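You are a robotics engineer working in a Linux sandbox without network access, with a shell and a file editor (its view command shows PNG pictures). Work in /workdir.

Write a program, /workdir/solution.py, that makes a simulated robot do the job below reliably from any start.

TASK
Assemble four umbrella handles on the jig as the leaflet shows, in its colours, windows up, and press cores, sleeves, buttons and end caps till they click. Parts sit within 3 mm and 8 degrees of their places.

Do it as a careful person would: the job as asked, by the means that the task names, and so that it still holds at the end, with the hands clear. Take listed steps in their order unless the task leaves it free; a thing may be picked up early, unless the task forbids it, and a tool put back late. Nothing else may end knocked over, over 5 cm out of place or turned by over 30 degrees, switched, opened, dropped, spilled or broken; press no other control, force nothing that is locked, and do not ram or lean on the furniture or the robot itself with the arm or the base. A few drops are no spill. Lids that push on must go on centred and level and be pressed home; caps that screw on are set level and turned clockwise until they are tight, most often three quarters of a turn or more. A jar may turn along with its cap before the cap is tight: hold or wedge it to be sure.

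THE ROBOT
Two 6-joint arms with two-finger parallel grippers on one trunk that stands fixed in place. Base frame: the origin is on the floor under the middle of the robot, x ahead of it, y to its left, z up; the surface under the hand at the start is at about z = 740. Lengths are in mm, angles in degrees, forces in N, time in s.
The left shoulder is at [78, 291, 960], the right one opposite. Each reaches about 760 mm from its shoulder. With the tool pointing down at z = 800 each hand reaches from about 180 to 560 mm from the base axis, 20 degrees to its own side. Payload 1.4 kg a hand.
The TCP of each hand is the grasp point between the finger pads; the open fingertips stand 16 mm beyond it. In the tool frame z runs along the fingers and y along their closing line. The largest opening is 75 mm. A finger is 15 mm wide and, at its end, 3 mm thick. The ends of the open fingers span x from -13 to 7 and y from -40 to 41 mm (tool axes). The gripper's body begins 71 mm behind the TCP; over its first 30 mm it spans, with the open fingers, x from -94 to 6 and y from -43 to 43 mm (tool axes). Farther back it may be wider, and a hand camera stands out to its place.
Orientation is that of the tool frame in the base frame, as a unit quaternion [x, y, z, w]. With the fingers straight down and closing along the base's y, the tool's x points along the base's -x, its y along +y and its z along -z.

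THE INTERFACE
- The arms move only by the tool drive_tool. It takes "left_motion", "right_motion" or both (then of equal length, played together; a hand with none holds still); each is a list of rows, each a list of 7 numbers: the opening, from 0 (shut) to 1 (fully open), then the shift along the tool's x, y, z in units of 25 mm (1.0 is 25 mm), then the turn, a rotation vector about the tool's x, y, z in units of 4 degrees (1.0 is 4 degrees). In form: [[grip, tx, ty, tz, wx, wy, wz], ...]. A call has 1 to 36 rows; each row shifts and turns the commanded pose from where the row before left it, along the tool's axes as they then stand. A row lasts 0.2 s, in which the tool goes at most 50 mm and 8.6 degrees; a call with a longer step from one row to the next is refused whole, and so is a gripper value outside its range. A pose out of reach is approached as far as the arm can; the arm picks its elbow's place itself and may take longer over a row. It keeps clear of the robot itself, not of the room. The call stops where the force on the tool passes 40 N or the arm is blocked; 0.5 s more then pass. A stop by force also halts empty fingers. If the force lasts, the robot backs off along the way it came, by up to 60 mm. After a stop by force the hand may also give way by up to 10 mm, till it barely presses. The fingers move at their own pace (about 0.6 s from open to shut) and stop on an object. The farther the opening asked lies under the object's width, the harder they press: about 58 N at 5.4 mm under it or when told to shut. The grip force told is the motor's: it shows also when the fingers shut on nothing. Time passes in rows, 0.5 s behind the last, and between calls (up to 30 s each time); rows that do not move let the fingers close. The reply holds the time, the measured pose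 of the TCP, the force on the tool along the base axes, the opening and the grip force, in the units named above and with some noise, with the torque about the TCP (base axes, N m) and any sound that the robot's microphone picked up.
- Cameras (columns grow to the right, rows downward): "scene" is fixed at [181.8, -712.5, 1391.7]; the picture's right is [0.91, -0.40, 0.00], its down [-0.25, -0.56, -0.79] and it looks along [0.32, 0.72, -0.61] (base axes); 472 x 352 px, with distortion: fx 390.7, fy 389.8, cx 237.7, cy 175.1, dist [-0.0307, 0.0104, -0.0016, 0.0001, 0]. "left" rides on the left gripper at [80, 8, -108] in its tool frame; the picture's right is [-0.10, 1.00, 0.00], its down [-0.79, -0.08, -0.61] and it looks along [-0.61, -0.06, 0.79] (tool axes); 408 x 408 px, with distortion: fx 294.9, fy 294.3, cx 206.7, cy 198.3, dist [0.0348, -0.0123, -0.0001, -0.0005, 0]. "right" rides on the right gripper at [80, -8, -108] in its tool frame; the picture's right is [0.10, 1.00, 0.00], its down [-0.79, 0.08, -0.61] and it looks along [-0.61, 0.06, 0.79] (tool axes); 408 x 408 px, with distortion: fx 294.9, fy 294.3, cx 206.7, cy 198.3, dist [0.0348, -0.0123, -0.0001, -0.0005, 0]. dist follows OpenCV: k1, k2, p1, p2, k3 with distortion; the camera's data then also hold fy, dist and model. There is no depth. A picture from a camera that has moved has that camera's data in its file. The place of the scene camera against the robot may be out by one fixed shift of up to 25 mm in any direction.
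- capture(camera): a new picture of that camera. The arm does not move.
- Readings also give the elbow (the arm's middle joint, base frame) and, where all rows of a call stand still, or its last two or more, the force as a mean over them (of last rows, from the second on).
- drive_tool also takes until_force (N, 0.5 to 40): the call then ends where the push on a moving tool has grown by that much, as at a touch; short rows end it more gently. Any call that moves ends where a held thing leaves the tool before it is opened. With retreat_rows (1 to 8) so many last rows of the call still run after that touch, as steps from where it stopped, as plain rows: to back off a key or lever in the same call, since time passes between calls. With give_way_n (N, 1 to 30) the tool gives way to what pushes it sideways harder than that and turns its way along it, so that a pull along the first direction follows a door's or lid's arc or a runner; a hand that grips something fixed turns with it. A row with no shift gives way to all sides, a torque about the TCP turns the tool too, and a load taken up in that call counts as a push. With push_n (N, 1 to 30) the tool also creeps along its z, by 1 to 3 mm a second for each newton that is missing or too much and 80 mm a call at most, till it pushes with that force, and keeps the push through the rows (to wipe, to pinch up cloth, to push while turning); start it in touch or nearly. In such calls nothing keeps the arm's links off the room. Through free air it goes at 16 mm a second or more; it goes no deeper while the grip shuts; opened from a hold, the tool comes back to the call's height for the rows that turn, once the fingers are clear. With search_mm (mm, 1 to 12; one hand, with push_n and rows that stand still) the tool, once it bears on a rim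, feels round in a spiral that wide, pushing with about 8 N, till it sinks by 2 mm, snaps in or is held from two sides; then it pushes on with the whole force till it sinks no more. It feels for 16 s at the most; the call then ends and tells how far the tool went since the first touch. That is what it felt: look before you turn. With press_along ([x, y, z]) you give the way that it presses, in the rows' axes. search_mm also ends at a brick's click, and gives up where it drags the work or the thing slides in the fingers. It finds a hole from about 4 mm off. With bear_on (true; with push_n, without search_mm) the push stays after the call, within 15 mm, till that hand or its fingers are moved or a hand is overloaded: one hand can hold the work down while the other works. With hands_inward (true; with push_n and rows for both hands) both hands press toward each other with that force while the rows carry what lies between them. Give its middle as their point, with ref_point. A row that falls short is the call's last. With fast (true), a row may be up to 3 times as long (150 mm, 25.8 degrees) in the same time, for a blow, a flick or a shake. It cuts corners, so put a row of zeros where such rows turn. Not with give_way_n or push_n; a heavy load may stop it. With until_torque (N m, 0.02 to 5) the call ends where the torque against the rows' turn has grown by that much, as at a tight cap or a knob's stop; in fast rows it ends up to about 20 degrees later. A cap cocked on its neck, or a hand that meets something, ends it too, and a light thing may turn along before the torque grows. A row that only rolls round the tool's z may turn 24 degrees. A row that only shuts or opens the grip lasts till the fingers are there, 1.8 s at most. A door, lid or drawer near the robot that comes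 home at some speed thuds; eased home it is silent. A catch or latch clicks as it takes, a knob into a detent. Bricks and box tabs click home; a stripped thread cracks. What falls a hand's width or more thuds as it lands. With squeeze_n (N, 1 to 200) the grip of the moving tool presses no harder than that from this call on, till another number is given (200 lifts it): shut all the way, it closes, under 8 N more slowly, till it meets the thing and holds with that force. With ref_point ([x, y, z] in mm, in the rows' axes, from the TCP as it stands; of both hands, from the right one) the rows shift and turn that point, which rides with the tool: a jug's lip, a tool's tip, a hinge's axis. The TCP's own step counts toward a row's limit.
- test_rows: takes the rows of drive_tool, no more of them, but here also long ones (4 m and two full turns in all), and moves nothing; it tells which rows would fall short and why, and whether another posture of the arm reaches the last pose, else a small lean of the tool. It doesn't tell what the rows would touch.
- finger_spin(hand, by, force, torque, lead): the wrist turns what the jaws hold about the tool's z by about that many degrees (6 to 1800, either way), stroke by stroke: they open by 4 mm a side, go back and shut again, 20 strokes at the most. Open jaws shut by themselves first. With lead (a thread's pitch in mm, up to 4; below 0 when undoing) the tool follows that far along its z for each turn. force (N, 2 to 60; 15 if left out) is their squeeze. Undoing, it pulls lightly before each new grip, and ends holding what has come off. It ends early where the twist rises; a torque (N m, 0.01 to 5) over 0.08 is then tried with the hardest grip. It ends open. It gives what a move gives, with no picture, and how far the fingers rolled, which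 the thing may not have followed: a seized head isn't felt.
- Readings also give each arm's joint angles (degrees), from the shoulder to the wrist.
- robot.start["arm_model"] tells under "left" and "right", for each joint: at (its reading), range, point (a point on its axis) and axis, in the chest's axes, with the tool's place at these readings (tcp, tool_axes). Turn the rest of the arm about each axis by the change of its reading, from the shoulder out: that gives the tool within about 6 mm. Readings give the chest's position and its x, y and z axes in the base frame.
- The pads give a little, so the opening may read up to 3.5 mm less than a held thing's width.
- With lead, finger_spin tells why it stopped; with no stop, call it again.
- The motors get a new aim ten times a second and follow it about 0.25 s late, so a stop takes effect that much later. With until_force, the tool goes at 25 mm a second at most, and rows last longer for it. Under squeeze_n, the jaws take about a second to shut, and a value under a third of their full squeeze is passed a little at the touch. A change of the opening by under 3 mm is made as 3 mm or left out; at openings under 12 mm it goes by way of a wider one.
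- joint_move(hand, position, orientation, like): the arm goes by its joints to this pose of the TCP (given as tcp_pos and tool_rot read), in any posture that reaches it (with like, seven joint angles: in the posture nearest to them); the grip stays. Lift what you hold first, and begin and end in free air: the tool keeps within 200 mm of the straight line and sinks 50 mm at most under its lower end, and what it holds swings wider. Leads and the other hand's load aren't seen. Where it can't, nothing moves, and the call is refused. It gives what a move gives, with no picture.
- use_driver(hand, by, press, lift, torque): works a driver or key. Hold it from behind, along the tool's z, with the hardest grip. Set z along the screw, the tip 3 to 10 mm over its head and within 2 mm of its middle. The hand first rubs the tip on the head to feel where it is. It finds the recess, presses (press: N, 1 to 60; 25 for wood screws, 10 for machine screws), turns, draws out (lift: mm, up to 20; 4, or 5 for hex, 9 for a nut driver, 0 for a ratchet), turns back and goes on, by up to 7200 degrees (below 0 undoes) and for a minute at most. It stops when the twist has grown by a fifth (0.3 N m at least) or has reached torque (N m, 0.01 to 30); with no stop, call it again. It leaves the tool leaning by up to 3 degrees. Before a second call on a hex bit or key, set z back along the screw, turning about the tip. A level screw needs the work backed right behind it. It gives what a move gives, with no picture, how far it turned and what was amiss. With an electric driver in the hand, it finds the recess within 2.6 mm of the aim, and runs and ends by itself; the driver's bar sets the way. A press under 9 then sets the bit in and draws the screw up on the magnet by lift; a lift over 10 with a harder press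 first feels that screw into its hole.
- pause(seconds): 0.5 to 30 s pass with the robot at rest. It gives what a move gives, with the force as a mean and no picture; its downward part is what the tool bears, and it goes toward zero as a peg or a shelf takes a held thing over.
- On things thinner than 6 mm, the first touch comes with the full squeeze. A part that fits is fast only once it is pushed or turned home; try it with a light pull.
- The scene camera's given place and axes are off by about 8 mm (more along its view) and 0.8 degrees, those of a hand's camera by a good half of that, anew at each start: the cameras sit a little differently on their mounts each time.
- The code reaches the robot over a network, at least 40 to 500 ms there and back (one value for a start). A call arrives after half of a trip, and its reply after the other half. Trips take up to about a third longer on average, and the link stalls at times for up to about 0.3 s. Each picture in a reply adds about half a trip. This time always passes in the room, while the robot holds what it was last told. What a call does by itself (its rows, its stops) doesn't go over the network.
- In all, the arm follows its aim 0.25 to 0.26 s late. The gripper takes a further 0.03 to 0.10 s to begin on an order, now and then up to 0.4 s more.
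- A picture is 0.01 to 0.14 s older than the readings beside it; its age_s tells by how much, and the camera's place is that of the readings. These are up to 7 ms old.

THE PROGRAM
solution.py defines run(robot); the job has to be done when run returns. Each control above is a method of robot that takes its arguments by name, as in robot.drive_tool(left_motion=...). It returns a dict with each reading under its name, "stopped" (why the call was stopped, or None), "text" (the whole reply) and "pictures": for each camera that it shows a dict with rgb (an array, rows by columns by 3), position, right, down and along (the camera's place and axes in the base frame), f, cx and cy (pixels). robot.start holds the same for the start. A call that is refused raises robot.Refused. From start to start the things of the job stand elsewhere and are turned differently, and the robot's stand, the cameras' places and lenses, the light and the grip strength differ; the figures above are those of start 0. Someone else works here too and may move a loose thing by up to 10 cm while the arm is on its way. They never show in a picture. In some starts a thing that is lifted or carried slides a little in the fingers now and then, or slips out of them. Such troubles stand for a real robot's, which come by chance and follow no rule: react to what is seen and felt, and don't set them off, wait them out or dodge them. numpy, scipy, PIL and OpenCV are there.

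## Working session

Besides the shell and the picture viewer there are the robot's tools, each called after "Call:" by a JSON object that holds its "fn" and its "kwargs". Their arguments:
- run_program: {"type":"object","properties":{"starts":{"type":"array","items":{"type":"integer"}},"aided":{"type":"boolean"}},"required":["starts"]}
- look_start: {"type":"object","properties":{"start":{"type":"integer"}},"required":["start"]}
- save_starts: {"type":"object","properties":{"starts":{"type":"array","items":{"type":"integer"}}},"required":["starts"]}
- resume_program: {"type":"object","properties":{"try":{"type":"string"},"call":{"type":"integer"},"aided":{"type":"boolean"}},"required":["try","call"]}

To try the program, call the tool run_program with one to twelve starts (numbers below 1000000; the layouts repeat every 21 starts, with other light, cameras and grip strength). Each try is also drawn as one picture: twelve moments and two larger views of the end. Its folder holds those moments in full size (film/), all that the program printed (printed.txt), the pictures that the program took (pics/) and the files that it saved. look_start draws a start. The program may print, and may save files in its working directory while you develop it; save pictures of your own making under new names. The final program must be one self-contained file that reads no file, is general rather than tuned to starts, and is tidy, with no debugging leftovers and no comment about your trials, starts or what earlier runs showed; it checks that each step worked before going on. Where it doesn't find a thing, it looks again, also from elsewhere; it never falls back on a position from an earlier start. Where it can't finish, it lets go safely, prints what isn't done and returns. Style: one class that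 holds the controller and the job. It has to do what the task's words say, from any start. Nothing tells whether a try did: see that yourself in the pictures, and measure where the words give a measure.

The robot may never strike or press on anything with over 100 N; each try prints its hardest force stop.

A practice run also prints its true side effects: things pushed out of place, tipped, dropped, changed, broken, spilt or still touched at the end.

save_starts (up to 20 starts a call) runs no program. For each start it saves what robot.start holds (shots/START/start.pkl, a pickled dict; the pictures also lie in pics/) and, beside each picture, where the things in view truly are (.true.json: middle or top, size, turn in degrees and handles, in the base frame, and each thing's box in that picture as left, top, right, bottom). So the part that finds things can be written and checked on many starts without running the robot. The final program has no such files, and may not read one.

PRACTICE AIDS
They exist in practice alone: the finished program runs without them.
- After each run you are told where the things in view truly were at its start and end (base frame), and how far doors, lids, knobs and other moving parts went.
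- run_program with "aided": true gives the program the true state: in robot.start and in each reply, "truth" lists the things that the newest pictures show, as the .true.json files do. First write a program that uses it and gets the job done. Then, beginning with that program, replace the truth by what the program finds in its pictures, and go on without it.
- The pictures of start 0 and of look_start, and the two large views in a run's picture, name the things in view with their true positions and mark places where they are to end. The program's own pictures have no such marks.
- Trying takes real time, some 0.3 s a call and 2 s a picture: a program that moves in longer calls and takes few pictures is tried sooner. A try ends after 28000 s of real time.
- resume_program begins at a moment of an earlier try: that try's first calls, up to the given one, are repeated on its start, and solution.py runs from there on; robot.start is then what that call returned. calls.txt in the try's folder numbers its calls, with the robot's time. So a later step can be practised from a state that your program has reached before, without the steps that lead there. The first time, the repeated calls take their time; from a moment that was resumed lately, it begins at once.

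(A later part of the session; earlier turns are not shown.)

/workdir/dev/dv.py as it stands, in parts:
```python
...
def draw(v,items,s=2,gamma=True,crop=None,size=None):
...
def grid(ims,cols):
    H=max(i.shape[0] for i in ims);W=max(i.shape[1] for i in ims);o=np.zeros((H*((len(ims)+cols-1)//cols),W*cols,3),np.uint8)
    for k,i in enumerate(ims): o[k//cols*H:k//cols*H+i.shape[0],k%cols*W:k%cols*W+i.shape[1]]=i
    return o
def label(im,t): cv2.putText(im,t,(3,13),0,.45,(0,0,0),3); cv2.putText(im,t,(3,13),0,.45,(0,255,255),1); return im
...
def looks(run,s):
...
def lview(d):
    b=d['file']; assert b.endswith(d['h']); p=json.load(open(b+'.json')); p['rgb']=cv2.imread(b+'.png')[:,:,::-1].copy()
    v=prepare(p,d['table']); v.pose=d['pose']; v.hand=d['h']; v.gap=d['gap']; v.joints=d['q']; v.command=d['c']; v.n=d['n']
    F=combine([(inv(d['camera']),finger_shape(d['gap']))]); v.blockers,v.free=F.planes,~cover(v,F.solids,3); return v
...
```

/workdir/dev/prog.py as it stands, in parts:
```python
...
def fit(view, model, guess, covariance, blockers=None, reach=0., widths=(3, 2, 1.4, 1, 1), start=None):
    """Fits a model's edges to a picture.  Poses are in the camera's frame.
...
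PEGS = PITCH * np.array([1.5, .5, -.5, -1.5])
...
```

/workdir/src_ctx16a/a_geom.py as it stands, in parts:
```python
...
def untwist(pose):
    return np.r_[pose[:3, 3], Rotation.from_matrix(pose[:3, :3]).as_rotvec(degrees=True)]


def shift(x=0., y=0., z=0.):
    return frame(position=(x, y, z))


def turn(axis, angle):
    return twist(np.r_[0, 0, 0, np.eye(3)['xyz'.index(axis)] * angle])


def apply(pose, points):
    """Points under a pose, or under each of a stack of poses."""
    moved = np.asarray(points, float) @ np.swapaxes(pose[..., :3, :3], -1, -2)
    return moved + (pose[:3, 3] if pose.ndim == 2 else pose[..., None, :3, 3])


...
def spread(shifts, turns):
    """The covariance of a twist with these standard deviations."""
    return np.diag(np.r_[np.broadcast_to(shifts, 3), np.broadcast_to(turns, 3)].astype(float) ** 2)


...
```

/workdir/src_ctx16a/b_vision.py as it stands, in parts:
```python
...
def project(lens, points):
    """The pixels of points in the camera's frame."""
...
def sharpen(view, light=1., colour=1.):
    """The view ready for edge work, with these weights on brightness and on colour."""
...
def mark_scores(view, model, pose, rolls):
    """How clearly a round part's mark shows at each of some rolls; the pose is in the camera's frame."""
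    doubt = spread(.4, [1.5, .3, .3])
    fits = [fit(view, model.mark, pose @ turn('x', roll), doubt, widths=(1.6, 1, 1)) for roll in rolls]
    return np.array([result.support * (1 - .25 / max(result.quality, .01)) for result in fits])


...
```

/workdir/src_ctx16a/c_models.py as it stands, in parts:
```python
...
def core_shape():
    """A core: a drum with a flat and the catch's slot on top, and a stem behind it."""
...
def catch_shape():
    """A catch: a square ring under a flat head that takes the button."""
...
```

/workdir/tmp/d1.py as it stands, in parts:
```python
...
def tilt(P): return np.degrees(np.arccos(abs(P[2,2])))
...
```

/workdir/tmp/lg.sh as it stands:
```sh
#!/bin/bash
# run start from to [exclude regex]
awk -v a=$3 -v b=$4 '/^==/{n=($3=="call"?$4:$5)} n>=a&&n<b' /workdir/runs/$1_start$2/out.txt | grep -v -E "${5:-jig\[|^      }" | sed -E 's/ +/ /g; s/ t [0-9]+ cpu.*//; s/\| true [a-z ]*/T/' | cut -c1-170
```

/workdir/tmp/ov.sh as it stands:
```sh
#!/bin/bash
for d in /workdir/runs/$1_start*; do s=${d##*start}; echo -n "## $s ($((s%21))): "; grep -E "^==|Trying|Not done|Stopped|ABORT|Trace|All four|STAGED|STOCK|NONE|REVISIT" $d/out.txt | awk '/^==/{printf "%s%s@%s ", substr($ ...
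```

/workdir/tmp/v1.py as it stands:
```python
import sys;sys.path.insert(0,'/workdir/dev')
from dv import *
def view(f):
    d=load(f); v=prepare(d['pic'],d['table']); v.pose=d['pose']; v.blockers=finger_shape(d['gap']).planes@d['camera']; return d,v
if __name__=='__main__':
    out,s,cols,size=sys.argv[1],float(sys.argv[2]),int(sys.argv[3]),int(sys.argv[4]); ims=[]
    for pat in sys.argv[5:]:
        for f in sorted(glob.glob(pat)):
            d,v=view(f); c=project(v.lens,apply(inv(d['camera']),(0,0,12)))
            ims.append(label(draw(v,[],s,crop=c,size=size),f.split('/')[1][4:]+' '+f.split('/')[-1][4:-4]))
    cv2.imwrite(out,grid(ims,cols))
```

```bash
cd /workdir && bash tmp/lg.sh 065 639 114 159 'jig\[|^      |settle'; bash tmp/lg.sh 065 639 282 397 '^      |settle' | head -60
```

```text
== core 1 call 114
 inspect[114+9] black core (262 -181 766) yaw 3 tilt 3 s0.84 -> (264 -179 766) yaw 4 tilt 1 s0.89 T(264 -180 767) yaw -176.0 tilt 90
 pick[123] left cost 3.1 w 33.2 open 47.2 [ 5.4 1.2 6.9 -10. -0. 0. ] tool [-10. 0. 4.]
 locate[126] core True [-0.2 0.02 0.67 -0.29 1.12 -1.04] T(264 -180 767) yaw -176.0 tilt 90
 locate[128] core True [ 0.07 0.94 0.79 1.1 -0.12 0.82] T(264 -180 767) yaw -176.0 tilt 90
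 locate[130] core True [-0.51 -0.12 0.11 0.66 0.53 -0.29] T(264 -179 767) yaw -84.0 tilt 90
 grip[137] gap 33.0 Q 0.44 [-0.6 -0.22 0.34 0.13 0.05 0.2 ] 
 mount[137]
 grip[139] gap 33.0 Q 0.46 [-0.69 -0.1 0.41 0.11 0.17 0.26] 
 grip[142] gap 33.0 Q 0.46 [-0.71 -0.11 0.47 0.1 0.12 0.26] 
 grip[144] gap 33.0 Q 0.44 [-0.76 -0.08 0.55 0.11 0.08 0.27] 
 grip[147] gap 33.0 Q 0.43 [-0.83 -0.06 0.65 0.1 0. 0.32] 
 slide 11.3 (-0.1 0.2) r[-0.6 -0.2 0.2] -> 3.9 (0.2 -1.0) r[-0.7 -0.2 0.4]
 entered[148] [0. 0.25]
 slide 3.9 (0.2 -1.0) r[-0.7 -0.2 0.4] -> 1.3 (0.3 -1.0) r[-0. 0.7 0.2]
 [155] REPLY heard: snap
 press[156] True of 21.6 [ 2.19 -0.38 0.28]
 MOUNTED core 1 clicks 2
== catch 1 call 282
 jig[285] True [ 0.08 -1.26 -0.01 -0.05 0.02 -0.11]
 jig[287] False [ 0. 0. -0. -0. 0. -0.]
 inspect[282+5] beige catch (270 141 753) yaw 85 tilt 2 s0.87 -> (270 141 753) yaw 86 tilt 1 s0.85 T(271 140 753) yaw -96.0 tilt 0
 pick[287] left cost 0.0 w 22.5 open 36.5 [ -0.8 0. 15.8 0. -10. 0. ] tool [ -9. -7. -94.]
 jig[290] False [ 0. -0. -0. -0. 0. -0.]
 locate[290] catch True [ 1.05 1.06 0.27 0.99 -0.87 -0.91] T(271 140 753) yaw -96.0 tilt 0
 jig[292] False [ 0. -0. -0. -0. -0. -0.]
 locate[292] catch True [-0.14 -0.12 0.04 -0.28 0.17 0.16] T(271 140 753) yaw -96.0 tilt 0
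 jig[294] False [ 0. 0. -0. -0. 0. -0.]
 locate[294] catch True [-0.49 0.16 -0.64 -0.09 -0.01 -0.18] T(271 140 753) yaw -96.0 tilt 0
 grip[299] gap 21.6 Q 0.63 [ 0.15 -0.05 -0.33 -0.27 0.5 -0.11] 
 mount[299]
 grip[301] gap 21.6 Q 0.67 [-0.14 -0.01 -0.08 -0.13 0.23 -0.09] 
 jig[301] True [0.02 0.41 0.14 0.03 0.01 0.06]
 grip[303] gap 21.6 Q 0.61 [-0.59 -0.03 0.4 -0.33 -0.11 -0.11] 
 jig[303] True [ 0.53 0.01 0.05 -0.01 -0.09 0.03]
 grip[305] gap 21.6 Q 0.62 [-0.48 -0.08 0.35 -0.51 -0.33 -0.16] 
 jig[305] True [-0.19 0.22 -0.11 0.03 0.04 0.02]
 grip[308] gap 21.6 Q 0.62 [-0.65 -0.08 0.6 -0.42 -0.25 -0.18] 
 jig[308] True [-0.1 0.16 -0.13 0.04 0.02 -0.01]
 slide 23.8 (-0.6 -0.2) r[-0.2 -0. 0.5] -> 19.0 (-0.4 -1.0) r[-0.5 -0.2 0.5]
 nudge (2.2, 1.3) 19.0 (-0.1 -1.3) r[-0.4 -0.3 0.4]
 touch -1.81
 grip[314] gap 21.6 Q 0.59 [-0.19 -0.02 -0.19 -0.08 -0.27 -0.16] 
 jig[314] True [-0.08 0.03 -0.1 0.01 0.01 0.02]
 slide 24.0 (-0.0 0.2) r[-0.2 -0.5 0.2] -> 23.2 (1.5 -0.5) r[-0.4 -0.8 0.1]
 nudge (2.2, 1.3) 23.1 (1.3 -0.9) r[-0.6 -0.8 0. ]
 grip[320] gap 21.6 Q 0.60 [-0.18 -0.02 -0.18 -0.06 -0.26 -0.02] 
 jig[320] True [-0.22 -0.52 0.22 0. -0.02 -0.06]
 slide 23.6 (-0.6 1.5) r[0.6 0.2 0.5] -> 23.8 (-0.0 1.5) r[0.6 0.1 0.5]
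 nudge (2.2, 1.3) 22.7 (-1.0 1.3) r[0.3 0.4 0.6]
 grip[325] gap 21.6 Q 0.60 [-0.19 -0.02 -0.18 -0.06 -0.27 0.03] 
 jig[325] True [ 0.03 -0.16 -0.1 -0.01 -0.01 -0.02]
 slide 21.7 (-1.5 -0.4) r[ 0.1 0.3 -0.1] -> 20.4 (-0.2 -1.3) r[-0.3 0.1 -0. ]
 nudge (2.2, 1.3) 20.4 (0.2 -0.3) r[-0.2 0.1 0. ]
 grip[333] gap 21.6 Q 0.58 [-0.18 -0.04 -0.17 -0.12 -0.38 0.14] 
 jig[333] True [ 0.07 1.18 -0.33 0.15 0.04 0.08]
 slide 23.5 (-0.2 1.6) r[0.3 0. 0. ] -> 23.7 (1.0 1.0) r[ 0.1 -0.3 -0.1]
 nudge (2.2, 1.3) 23.9 (1.1 0.5) r[-0. -0.3 0. ]
 grip[338] gap 21.6 Q 0.60 [-0.17 -0.02 -0.17 -0.03 -0.21 0.1 ] 
 jig[338] True [-0.03 -1.77 0.39 -0.12 -0.1 -0.16]
 slide 24.1 (-1.8 0.3) r[-0.1 0.5 0.4] -> 20.6 (-0.3 -0.6) r[-0.5 -0. 0.4]
 nudge (2.2, 1.3) 20.4 (-0.1 -0.1) r[-0.5 -0. 0.5]
 grip[344] gap 21.6 Q 0.59 [-0.13 -0.04 -0.11 -0.03 0.06 0.05] 
 jig[344] True [-0.07 0.31 -0.19 0.03 0.03 0.06]
 slide 23.7 (-1.4 0.1) r[-0.3 0.2 0.3] -> 20.3 (0.1 -0.9) r[-0.7 -0.2 0.4]
 nudge (2.2, 1.3) 20.6 (0.4 -0.4) r[-0.7 -0.2 0.4]
 grip[352] gap 21.6 Q 0.60 [-0.15 -0.03 -0.14 0.01 -0.23 0.05] 
 jig[352] True [ 0.17 -0.15 0.05 -0.02 -0.03 -0. ]
 slide 24.0 (-2.9 0.9) r[ 0. -0.3 -0.6] -> 23.7 (-2.9 0.4) r[-0. -0.4 -0.7]
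 nudge (2.2, 1.3) 23.6 (-2.5 1.3) r[-0.1 -0.4 -0.6]
 grip[359] gap 21.6 Q 0.61 [-0.18 -0.04 -0.18 -0.03 -0.38 -0.07] 
 jig[359] True [-0.54 0.2 -0.13 0.05 0.09 -0.02]
 slide 23.3 (-2.1 0.4) r[ 0.1 -0.3 -0.2] -> 23.5 (-2.1 -0.1) r[ 0.1 -0.3 -0.3]
 nudge (2.2, 1.3) 23.6 (-1.7 0.2) r[-0. -0.3 -0.2]
 grip[366] gap 21.6 Q 0.60 [-0.18 -0.04 -0.19 -0.05 -0.47 0.01] 
 jig[366] True [ 0.48 0.73 0.21 -0.02 -0.01 0.12]
 slide 23.1 (-1.8 0.5) r[-0.1 -0.2 -1. ] -> 20.1 (-0.9 -1.1) r[-0.5 -0.5 -0.9]
 nudge (2.2, 1.3) 20.2 (-1.2 -1.4) r[-0.5 -0.5 -0.9]
```

```bash
cd /workdir && cat tmp/s2.py; cat tmp/last.py; ls runs/065_start639/pics | head -5; ls runs/065_start639/pics | wc -l
```

```text
from v1 import *
run,s=sys.argv[1],int(sys.argv[2]); L=looks(run,s); ims=[]
for a in sys.argv[3:]:
    n=min({d['n'] for d in L},key=lambda m:abs(m-int(a))); d=[d for d in L if d['n']==n][-1]
    ims.append(label(draw(lview(d),[],1),'%d %s'%(n,d['h'])))
cv2.imwrite('tmp/o.png',grid(ims,int(os.environ.get('COLS',3))))
import sys,glob,json,cv2,numpy as np
# usage: run:start:x,y,z ...  -> latest pictures that have this point well in view
ims=[]
for a in sys.argv[1:]:
    run,s,p=a.split(':'); p=np.array(eval(p),float)
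    fs=sorted(glob.glob('runs/%s_start%s/pics/*.json'%(run,s)),key=lambda f:-int(f.split('/')[-1].split('_')[0])); k=0; last=10**6
    for f in fs:
        j=json.load(open(f)); n=int(f.split('/')[-1].split('_')[0])
        if 'position' not in j: j=j.get('camera',j)
        d=p-j['position']; c=np.array([d@j['right'],d@j['down'],d@j['along']])
        u=295*c[:2]/c[2]+204
        if c[2]>0 and 25<u[0]<383 and 20<u[1]<250 and n<last-4:
            im=cv2.imread(f[:-5]+'.png'); cv2.circle(im,tuple(int(x) for x in u),3,(0,255,255),1); cv2.putText(im,'%s %d'%(s,n),(4,16),0,.5,(0,255,255)); ims.append(im); k+=1; last=n
            if k==3: break
    ims+=[np.zeros_like(ims[0])]*(-len(ims)%3)
cv2.imwrite('tmp/o.png',np.vstack([np.hstack(ims[i:i+3]) for i in range(0,len(ims),3)]))
000_left.json
000_left.png
000_right.json
000_right.png
000_scene.json
974
```

```bash
cd /workdir && sed -n 40,200p dev/dv.py | grep -n "def " ; cat > tmp/z.py <<'E'
# run:start:x,y,z:call,call..  zoomed crops round a point (program's own pose)
from v1 import *
ims=[]; S=float(os.environ.get('S',3)); Z=int(os.environ.get('Z',330))
for a in sys.argv[1:]:
    run,s,p,calls=a.split(':'); L=looks(run,int(s)); p=np.array(eval(p),float)
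    for c in calls.split(','):
        n=min({d['n'] for d in L},key=lambda m:abs(m-int(c))); d=[d for d in L if d['n']==n][-1]; v=lview(d)
        ims.append(label(draw(v,[],S,crop=project(v.lens,apply(inv(d['pose']),p)),size=Z),'%s %d %s'%(s,n,d['h'])))
cv2.imwrite('tmp/o.png',grid(ims,int(os.environ.get('COLS',4))))
E
python tmp/z.py 065:639:444,110,795:301,303,305,416 065:638:494,141,800:316,343,348,354
```

```text
11:def looks(run,s):
21:def lview(d):
25:def state(run,s,n):
```

View /workdir/tmp/o.png

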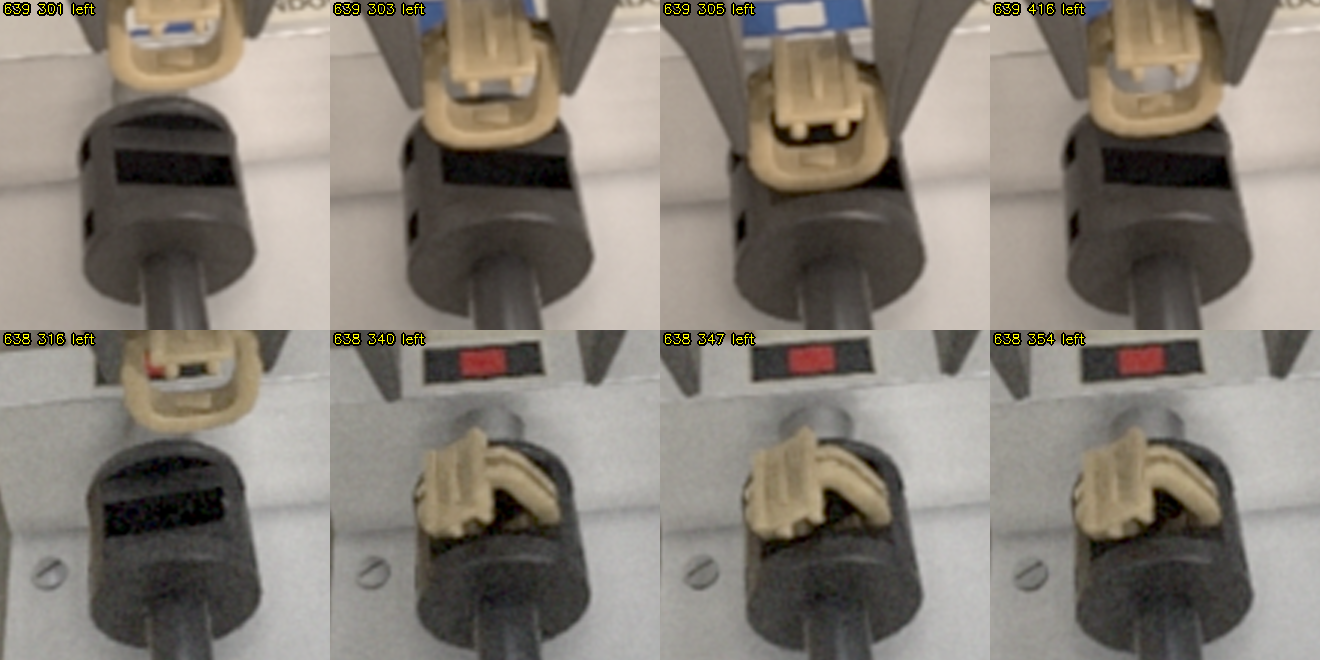

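```bash
cd /workdir && sed -n 50,70p dev/dv.py; cat > tmp/croll.py <<'E'
from v1 import *
core=core_shape()
def roll_of(d,slot):
    v=sharpen(lview(d)); T=inv(d['pose'])@d['jig']@shift(-41.8,PEGS[slot],0)
    blk=catch_shape().planes@inv(inv(d['camera'])@d['grip'])
    rolls=np.arange(-24,25,3); sc=mark_scores(v,core,T,rolls); b=rolls[np.argmax(sc)]
    r=fit(v,core.mark,T@turn('x',b),spread(.15,[4,.2,.2]),blk,widths=(1.6,1,1))
    return untwist(inv(T)@r.pose)[3],r.quality
for dd in sorted(glob.glob('runs/%s_start*'%sys.argv[1])):
    s=int(dd.split('start')[1]); L=looks(sys.argv[1],s); out={}; tilt={}
    for d in L:
        for t in d['truth']:
            if t['name']=='beige catch' and 783<t['centre'][2]<788 and not d['held']:
                y=apply(inv(d['jig']),t['centre'])[1]; tilt[int(np.argmin(abs(PEGS-y)))]=t['tilt']
        if d['tag']=='jig' and d['held']=='catch':
            p=(inv(d['jig'])@d['pose']@inv(d['camera'])@d['grip'])[:3,3]; slot=int(np.argmin(abs(PEGS-p[1])))
            if abs(p[0]+30)<10 and abs(PEGS[slot]-p[1])<8 and p[2]>31 and len(out.setdefault(slot,[]))<2: out[slot].append(roll_of(d,slot))
    print(s,' | '.join(' '.join('%5.1f(%.1f)'%r for r in out[k])+' t%s'%tilt.get(k) for k in sorted(out)))
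E
python tmp/croll.py 065; python tmp/croll.py 048
```

```text
def looks(run,s):
    L=[]
    with open(glob.glob(f'/workdir/runs/{run}_start{s}')[0]+'/looks.pkl','rb') as f:
        while True:
            try: L.append(pickle.load(f)); L[-1]['dir']=f'/workdir/runs/{run}_start{s}'
            except EOFError: break
    P=sorted([f[:-4] for f in glob.glob(L[0]['dir']+'/pics/*.png') if '/000_' not in f],key=lambda f:int(f.split('/')[-1].split('_')[0])); N=sorted({d['n'] for d in L}); P=P[len(P)-len(N):]
    M=dict(zip(N,P))
    for d in L: d['file']=M[d['n']]
    return L
def lview(d):
    b=d['file']; assert b.endswith(d['h']); p=json.load(open(b+'.json')); p['rgb']=cv2.imread(b+'.png')[:,:,::-1].copy()
    v=prepare(p,d['table']); v.pose=d['pose']; v.hand=d['h']; v.gap=d['gap']; v.joints=d['q']; v.command=d['c']; v.n=d['n']
    F=combine([(inv(d['camera']),finger_shape(d['gap']))]); v.blockers,v.free=F.planes,~cover(v,F.solids,3); return v
def state(run,s,n):
    A=Assembler.__new__(Assembler); vars(A).update(load(f'/workdir/runs/{run}_start{s}/state_{n:04d}.pkl')); K=part_kinds()
    for k in K: vars(A.kinds[k]).update(vars(K[k]))
    return A
631   4.0(0.7)   3.8(0.7) t2 |  -0.2(0.7)   0.2(0.6) t0 |   0.6(0.5)   0.7(0.5) t6 |   0.5(0.6)   0.7(0.6) t2
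633   1.2(0.5)   1.6(0.5) t1 |  -0.1(0.5)  -1.0(0.4) t0 |   1.3(0.6)   0.8(0.5) t1 |   0.1(0.7)   0.0(0.6) t0
636   0.5(0.5)   0.4(0.5) t1 |   0.9(0.5)   1.1(0.5) t1 |   0.4(0.5)   0.1(0.5) t0 |   0.2(0.5)   0.2(0.6) t0
637   0.4(0.7)   0.7(0.7) t1 |   1.2(0.7)   1.5(0.7) t1 |   0.5(0.6)   1.0(0.7) t1 |   0.1(0.6)  -0.3(0.6) t5
638  -4.3(0.6)  -3.7(0.5) tNone |   2.4(0.5)   2.7(0.5) t3 |   2.3(0.6)   2.4(0.5) t2 |   0.2(0.6)   0.1(0.6) t1
639   1.6(0.6)   1.5(0.6) t1 |  14.3(0.6)  14.2(0.6) tNone |   0.2(0.6)   0.0(0.5) t0 |   0.4(0.6)   0.4(0.6) t0
640   1.2(0.7)   1.2(0.7) t1 |   1.5(0.6)   1.3(0.7) t1 |  -0.1(0.6)   1.1(0.6) t4 |   0.3(0.6)   0.6(0.6) t1
641   0.3(0.7)   0.1(0.6) t0 |  -0.9(0.6)  -0.7(0.7) t1 |   1.0(0.6)   0.9(0.5) t5 |   0.8(0.6)   0.8(0.6) t1
643  -1.1(0.6)  -1.2(0.6) t1 |   1.5(0.7)   1.5(0.6) t1 |  -0.2(0.6)  -1.4(0.5) t0 |  -0.1(0.5)  -0.5(0.6) t0
645   2.2(0.6)   3.1(0.6) t3 |  -1.7(0.6)  -0.4(0.4) t1 |   3.0(0.4)   3.9(0.3) t2 |   0.2(0.6)   0.4(0.6) t3
648   1.9(0.7)   1.6(0.6) t5 |   2.4(0.6)   1.8(0.5) t2 |  -1.8(0.6)  -1.4(0.5) t2 |   0.9(0.6)   1.2(0.6) t1
650   1.0(0.6)   1.2(0.6) t1 |   1.6(0.6)   1.7(0.5) t2 |   0.2(0.6)   0.1(0.6) t0 |   0.2(0.7)  -0.2(0.6) t0
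211   0.7(0.6)   1.1(0.6) t4 |   3.2(0.7)   3.1(0.7) t3 |   0.9(0.5)   1.2(0.6) t1 |   0.8(0.7)   0.8(0.7) t1
213   0.8(0.5)   0.2(0.5) t1 |   3.4(0.5)   2.9(0.4) t3 |   0.3(0.6)   1.1(0.6) t4 |   0.4(0.7)   0.9(0.6) t0
216   1.0(0.7)   1.0(0.7) t1 |   1.2(0.6)   0.2(0.7) t1 |   0.5(0.6) t2 |   0.5(0.7)   0.2(0.7) t5
217   1.1(0.6)   1.7(0.6) t5 |   0.7(0.6)   0.3(0.5) t5 |  -2.5(0.6)  -2.0(0.5) t1 |   0.2(0.7)   0.7(0.6) t1
218   4.1(0.6)   3.8(0.5) t4 |   1.9(0.5)   2.1(0.5) t3 |   1.7(0.6)   1.3(0.6) t1 |   0.3(0.7)   0.9(0.6) t1
220   0.6(0.7)   0.6(0.7) t1 |   2.6(0.6)   3.1(0.6) t2 |   1.9(0.6)   1.9(0.5) t2 |  -0.2(0.5)   0.2(0.5) t1
222  -0.9(0.6)  -1.2(0.5) t1 |   2.2(0.5)   1.9(0.5) t4 |   2.4(0.6)   2.0(0.6) t3 |   1.1(0.6)   0.8(0.5) t1
225   0.1(0.7)   0.0(0.7) t4 |  -1.2(0.7)  -0.9(0.6) t1 |   2.2(0.6)   1.7(0.5) t2 |   1.8(0.7)   2.1(0.7) t2
226   2.6(0.6)   1.9(0.5) t3 |   2.1(0.6)   2.5(0.5) t5 |  -0.3(0.5)   2.2(0.5) t0 |   0.5(0.6)   0.0(0.5) t1
227   1.1(0.7)   1.0(0.6) t2 |   0.3(0.6)   0.3(0.6) t5 |   0.9(0.7)   0.9(0.8) t3 |   0.5(0.7)   0.4(0.7) t3
228   0.1(0.7)   0.0(0.7) t0 |   2.7(0.6)   3.0(0.6) t2 |   0.6(0.6)   0.5(0.6) t1 |   2.4(0.5)   2.7(0.5) t3
229   2.2(0.7)   2.4(0.6) t3 |   0.3(0.7)  -0.5(0.6) t2 |   2.7(0.6)   2.8(0.6) t6 |   1.4(0.7)   1.4(0.6) t4
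```

```bash
cd /workdir && cat > tmp/croll2.py <<'E'
from v1 import *
core=core_shape()
def best_roll(v,T,blk=None,rng=24):
    rolls=np.arange(-rng,rng+1,3); sc=mark_scores(v,core,T,rolls); b=rolls[np.argmax(sc)]
    r=fit(v,core.mark,T@turn('x',b),spread(.15,[4,.2,.2]),blk,widths=(1.6,1,1))
    return untwist(inv(T)@r.pose)[3],r.quality,sc.max(),sc[rolls==0][0]
if __name__=='__main__':
 for a in sys.argv[1:]:
  for dd in sorted(glob.glob('runs/%s'%a)):
    s=int(dd.split('start')[1]); L=looks(a[:3],s); out={}; held=[]; last=None
    for d in L:
        if d['tag']=='jig' and d['held']=='catch':
            p=(inv(d['jig'])@d['pose']@inv(d['camera'])@d['grip'])[:3,3]; slot=int(np.argmin(abs(PEGS-p[1])))
            if abs(p[0]+30)<10 and abs(PEGS[slot]-p[1])<8 and p[2]>31 and len(out.setdefault(slot,[]))<2:
                out[slot].append(best_roll(sharpen(lview(d)),inv(d['pose'])@d['jig']@shift(-41.8,PEGS[slot],0),catch_shape().planes@inv(inv(d['camera'])@d['grip']))[0])
        if d['tag']=='jig' and d['held']=='core':
            J=inv(d['jig'])@d['pose']@inv(d['camera'])@d['grip']; slot=int(np.argmin(abs(PEGS-J[1,3])))
            held.append((slot,d['n'],untwist(J)[3],*best_roll(sharpen(lview(d)),inv(d['camera'])@d['grip']),np.degrees(np.arcsin(d['grip'][1,2])),d['h']))
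    for k in sorted(out):
        H=[h for h in held if h[0]==k]
        print(s,k,H[0][-1][0],'lean %3.0f final %5.1f | n%d'%(H[0][-2],np.mean(out[k]),len(H)),' '.join('%4.1f%+5.1f(%.1f %2.0f/%2.0f)'%h[2:7] for h in H[:2]+H[-1:]))
E
python tmp/croll2.py '065_start*'; python tmp/z.py 065:639:264,-180,775:126,128,130 065:639:400,110,795:139 065:639:418,110,785:142,147
```

```text
631 0 l lean   0 final   3.9 | n16  0.3 +0.9(0.4  7/ 7)  0.5 +0.8(0.5  7/ 7)  0.1 -2.4(0.6  9/ 8)
631 1 l lean   1 final  -0.0 | n4  0.3 -5.7(0.8  9/ 6) -0.2 -1.8(0.7  8/ 7) -0.5 -0.1(0.6  9/ 9)
631 2 r lean   1 final   0.7 | n4  0.3 -1.0(0.3  8/ 8) -0.2 -0.1(0.4  9/ 9)  0.3 +1.1(0.4  9/ 9)
631 3 r lean   0 final   0.6 | n4  0.4 +4.9(0.3  5/ 4) -0.3 -0.9(0.3  5/ 5)  1.3 +0.8(0.4  5/ 5)
633 0 l lean   0 final   1.4 | n4  0.5 -0.5(0.2  0/ 0) -0.3 -1.5(0.2 -0/-1) -0.0 -1.8(0.2 -1/-1)
633 1 r lean  -0 final  -0.5 | n4  0.4 +0.9(0.5  8/ 8) -0.1 +0.5(0.5  8/ 8)  0.2 +0.5(0.5  8/ 8)
633 2 r lean  -0 final   1.0 | n4  0.3 +2.1(0.3  2/ 2) -0.6 +0.4(0.3  2/ 2)  0.2 +0.5(0.3  4/ 4)
633 3 r lean  -0 final   0.1 | n4  0.8 +0.4(0.3  2/ 2) -0.3 +1.3(0.3  3/ 2) -0.3 +0.9(0.3  3/ 3)
636 0 l lean  -1 final   0.4 | n4  0.8 +0.7(0.3  1/ 1) -0.4 +0.4(0.3  1/ 1) -0.3 +0.6(0.3  1/ 1)
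636 1 r lean   0 final   1.0 | n4  0.6 -0.1(0.3  5/ 5) -0.1 +0.1(0.4  6/ 6)  0.8 +0.1(0.4  6/ 6)
636 2 r lean  -0 final   0.3 | n4  0.4 +2.1(0.3  2/ 1) -0.2 -0.1(0.3  2/ 2)  0.3 +1.3(0.3  2/ 1)
636 3 r lean   0 final   0.2 | n4  0.5 +2.0(0.3  3/ 1) -0.3 -0.1(0.3  3/ 3) -0.6 +0.4(0.3  2/ 2)
637 0 l lean   0 final   0.5 | n4  0.3 -1.4(0.3  3/ 3) -0.2 -1.3(0.3  2/ 2)  0.2 -1.3(0.3  2/ 2)
637 1 l lean   0 final   1.4 | n4  0.5+13.8(0.1 -5/-5) -0.1 +0.1(0.2 -2/-2) -0.2 -0.5(0.2 -4/-4)
637 2 r lean  10 final   0.7 | n4  0.2 -0.2(0.2  2/ 1) -0.3 -0.5(0.3  3/ 3)  0.9 -0.6(0.3  3/ 3)
637 3 r lean   0 final  -0.1 | n4  0.1 +1.0(0.3  0/-0) -0.2 +1.4(0.3 -0/-0) -0.2 +1.1(0.3 -0/-1)
638 0 l lean  -2 final  -4.0 | n4  0.0 -7.1(0.5  6/ 6) -0.1 -7.4(0.5  6/ 6) -0.1 -7.3(0.5  7/ 4)
638 1 r lean   0 final   2.5 | n4  0.7 +1.8(0.4  7/ 7) -0.4 +0.8(0.4  6/ 6)  0.4 +0.6(0.4  6/ 6)
638 2 r lean   1 final   2.3 | n4  0.7 +6.0(0.3  3/ 2) -0.1 -0.1(0.3  6/ 5)  0.3 +0.5(0.3  4/ 4)
638 3 r lean  -0 final   0.2 | n4  0.5 +4.0(0.3  2/ 2) -0.4 +4.6(0.3  2/ 2) -0.3 -1.7(0.2  1/ 1)
639 0 l lean  -1 final   1.6 | n4  0.1+24.8(0.0 -1/-8)  0.2+21.3(0.0 -2/-8) -0.3-18.1(0.0 -0/-8)
639 1 l lean -10 final  14.3 | n4  0.5-24.2(0.0 -1/-6)  0.1-14.8(0.0 -0/-7) -0.6-24.2(0.0 -1/-7)
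639 2 r lean  10 final   0.1 | n4  0.3+17.7(0.0 -2/-7) -0.2+21.7(0.0 -1/-7)  1.7-21.3(0.0 -0/-7)
639 3 r lean  -0 final   0.4 | n4  0.4-23.9(0.0 -5/-8)  0.0-23.0(0.0 -3/-7) -0.0-21.3(0.0 -3/-8)
640 0 l lean  -1 final   1.2 | n4  0.5 +1.2(0.5  7/ 7) -0.6 +1.8(0.4  7/ 6) -1.1 +1.8(0.4  7/ 6)
640 1 r lean   0 final   1.4 | n4  0.7 -0.4(0.5 10/ 7) -0.2 +6.2(0.5  6/ 5)  1.6 +5.9(0.5  7/ 7)
640 2 r lean   1 final   0.5 | n4  0.1 +4.3(0.3  5/ 3)  0.2 -0.4(0.4  6/ 6)  0.9 +0.9(0.4  5/ 5)
640 3 r lean  -0 final   0.5 | n4  0.4 +0.7(0.4  6/ 6)  0.3 +0.7(0.5  7/ 7)  1.5 +0.3(0.5  6/ 6)
641 0 l lean  -1 final   0.2 | n4 -0.2 -0.3(0.5  7/ 7) -0.2 +0.0(0.5  7/ 7) -0.3 -0.3(0.5  6/ 6)
641 1 l lean  -1 final  -0.8 | n4  0.2 +0.6(0.3  6/ 6) -0.1 +0.2(0.3  4/ 4) -1.4 -0.5(0.4  6/ 6)
641 2 r lean   0 final   1.0 | n4  0.1 +1.3(0.5  8/ 8)  0.1 -0.1(0.4  7/ 7)  0.0 -0.2(0.4  6/ 6)
641 3 r lean   0 final   0.8 | n4  0.1 +0.2(0.4  5/ 5)  0.2 +0.4(0.4  6/ 6)  0.5 +0.4(0.5  7/ 7)
643 0 l lean -10 final  -1.2 | n4  0.5 -3.7(0.2 -1/-2) -0.1 -3.7(0.2 -0/-1)  0.9 -1.2(0.2 -2/-2)
643 1 r lean  10 final   1.5 | n4  0.3 -0.1(0.3  1/ 1) -0.3 -0.1(0.3  1/ 1)  0.4 +0.1(0.3  0/ 0)
643 2 r lean  -0 final  -0.8 | n4  0.5 +0.9(0.3  1/ 1) -0.1 +2.6(0.2  0/-1)  0.2 +1.8(0.3  0/ 0)
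643 3 r lean  -0 final  -0.3 | n4  0.5 +0.6(0.2 -2/-2) -0.3 +2.1(0.2 -3/-3) -0.7 -0.2(0.2 -3/-3)
645 0 l lean   0 final   2.6 | n4  0.3 +3.6(0.3  6/ 3) -0.3 +3.7(0.3  5/ 2)  0.1 +2.9(0.3  4/ 3)
645 1 l lean  -1 final  -1.1 | n4  0.0 -6.0(0.6  7/ 5)  0.3 -6.3(0.6  6/ 4) -0.4 +0.9(0.5  6/ 5)
645 2 r lean   1 final   3.4 | n4  0.6 -0.3(0.5 10/ 9) -0.3 +0.2(0.5  9/ 9)  0.7 +0.2(0.5  6/ 6)
645 3 r lean   1 final   0.3 | n4  0.3 +5.0(0.3  2/-0)  0.1 +3.1(0.3  2/ 2)  0.1 +3.6(0.3  3/ 1)
648 0 l lean   0 final   1.8 | n4  0.2 +0.2(0.6 11/11)  0.1 +0.1(0.6 11/11)  0.3 +0.3(0.6 11/11)
648 1 r lean  -0 final   2.1 | n4  0.6 -0.0(0.6  9/ 8) -0.3 +5.8(0.4  5/ 4)  0.0 +3.2(0.4  5/ 4)
648 2 r lean   1 final  -1.6 | n4  0.3 +5.7(0.3  5/ 3)  3.4 +1.9(0.4  7/ 7) -0.5 -0.2(0.5  8/ 8)
648 3 r lean   1 final   1.0 | n4  0.5 +6.0(0.4  4/ 2) -0.1 +4.4(0.3  5/ 2) -0.1 +4.8(0.3  4/ 3)
650 0 l lean  -0 final   1.1 | n4  0.0 +0.1(0.3  1/ 1) -0.2 +0.0(0.3  1/ 1)  0.6 +2.7(0.2  0/ 0)
650 1 r lean  10 final   1.7 | n5  0.1 +0.8(0.4  7/ 7) -0.5 +0.7(0.5  7/ 7)  0.5 +0.9(0.4  6/ 6)
650 2 r lean   0 final   0.1 | n4  0.1 +0.4(0.4  6/ 6)  0.4 +0.6(0.5  7/ 7)  0.5 +0.5(0.5  8/ 8)
650 3 r lean  -0 final  -0.0 | n4 -0.0 -0.0(0.4  5/ 5)  0.0 +0.1(0.4  5/ 5)  0.3 -0.0(0.4  4/ 4)
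```

```bash
cd /workdir && ls && wc -l src/*.py && bash tmp/ov.sh 065 | cut -c1-220 | head -60
```

```text
build.py
dev
pics
runs
shots
solution.py
src
src_ctx10
src_ctx11
src_ctx12
src_ctx13
src_ctx13b
src_ctx14a
src_ctx14b
src_ctx15a
src_ctx16a
src_ctx4
src_ctx5
src_ctx6
src_ctx7
src_ctx8
src_ctx9
src_t1
start0
tmp
tr.py
up.py
   123 src/a_geom.py
   421 src/b_vision.py
   299 src/c_models.py
   357 src/d_job.py
   183 src/e_move.py
   302 src/f_find.py
   185 src/g_plan.py
   429 src/h_handle.py
   160 src/i_job.py
  2459 total
## 631 (1): SURVEY cle@74 S S cor0@122 [core does not go home] cor0@219 cor1@294 cor2@337 cor3@377 cat0@421 cat1@494 cat2@530 cat3@571 sle2@608 sle3@651 sle1@702 sle0@746 but0@807 but1@887 S but1@909 but2@977 but3@1039 c
## 633 (3): SURVEY cle@76 S S [fingers missed the button] cle@140 S cor0@162 cor1@196 cor2@238 cor3@277 cat0@314 cat1@351 cat2@387 cat3@419 sle1@448 sle2@488 sle3@535 sle0@585 but0@644 but1@709 but2@808 S but2@837 but3@9
## 636 (6): SURVEY cor0@78 cor1@121 cor2@167 cor3@201 cat0@246 cat1@277 cat2@329 S cat2@353 [catch is not where it was ] cat2@364 S cat2@388 cat3@426 sle0@474 sle1@522 sle2@570 sle3@622 but0@684 S but0@705 but1@764 S but
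## 637 (7): SURVEY cle@79 S cor0@101 cor1@143 cor2@181 cor3@230 cat0@273 cat1@314 cat2@344 cat3@377 sle0@490 sle1@539 sle2@586 sle3@637 but0@688 S but0@710 but1@770 but2@830 but3@892 cap0@955 cap1@1000 cap2@1044 cap3@108
## 638 (8): SURVEY cle@82 S S cor0@127 cor1@173 cor2@214 cor3@250 cat0@293 cat1@354 cat2@395 cat3@439 S cat3@460 S cat3@482 sle1@542 sle2@591 sle3@635 sle0@693 [sleeve does not go home] sle0@798 [sleeve does not go home]
## 639 (9): SURVEY cor0@77 cor1@114 cor2@159 cor3@203 cat0@242 cat1@282 [catch does not go in] cat1@397 [catch does not go in] cat1@504 [catch does not go in] cat1@641 [catch does not go in] cat1@752 [catch does not go i
## 640 (10): SURVEY cle@80 S cle@92 S cle@103 S cor0@129 cor1@174 cor2@221 cor3@261 cat0@301 cat1@349 cat2@388 S cat2@410 cat3@448 S cat3@471 sle1@506 sle2@551 sle3@598 sle0@643 but0@709 S but0@733 but1@794 S but1@815 [b
## 641 (11): SURVEY cle@82 S cor0@105 cor1@146 S cor1@172 cor2@215 cor3@258 cat0@301 cat1@337 cat2@371 cat3@407 sle1@449 sle2@492 sle3@535 sle0@582 but0@624 S but0@651 but1@711 S but1@734 but2@802 but3@862 S but3@971 S b
## 643 (13): SURVEY cle@77 S S [fingers missed the button] cle@141 S cor0@162 cor1@204 cor2@244 cor3@282 cat0@319 cat1@360 cat2@388 cat3@422 sle1@458 sle2@501 sle3@550 sle0@604 but0@649 S but0@673 but1@730 but2@787 but3@
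## 645 (15): SURVEY NONE SURVEY cle@150 S NONE SURVEY NONE cle@252 S cor0@273 cor1@313 cor2@362 cor3@408 cat0@451 cat1@509 S cat1@531 cat2@579 cat3@616 S cat3@637 sle1@676 sle2@724 sle3@763 sle0@802 but0@840 S but0@863 b
## 648 (18): SURVEY cle@80 S S cor0@131 cor1@171 cor2@213 cor3@258 cat0@304 cat1@341 cat2@399 cat3@436 sle1@476 sle2@529 sle3@579 [sleeve does not go home] sle3@718 sle0@767 but0@806 S but0@830 but1@890 but1@958 RE but1@
## 650 (20): SURVEY cle@77 S S cor0@121 cor1@157 cor2@205 cor3@246 cat0@284 cat1@321 cat2@349 S cat2@374 S cat2@406 cat3@441 S cat3@463 sle1@508 sle2@552 sle3@603 sle0@650 but0@695 S but0@718 but1@785 but2@855 but3@921 c
```

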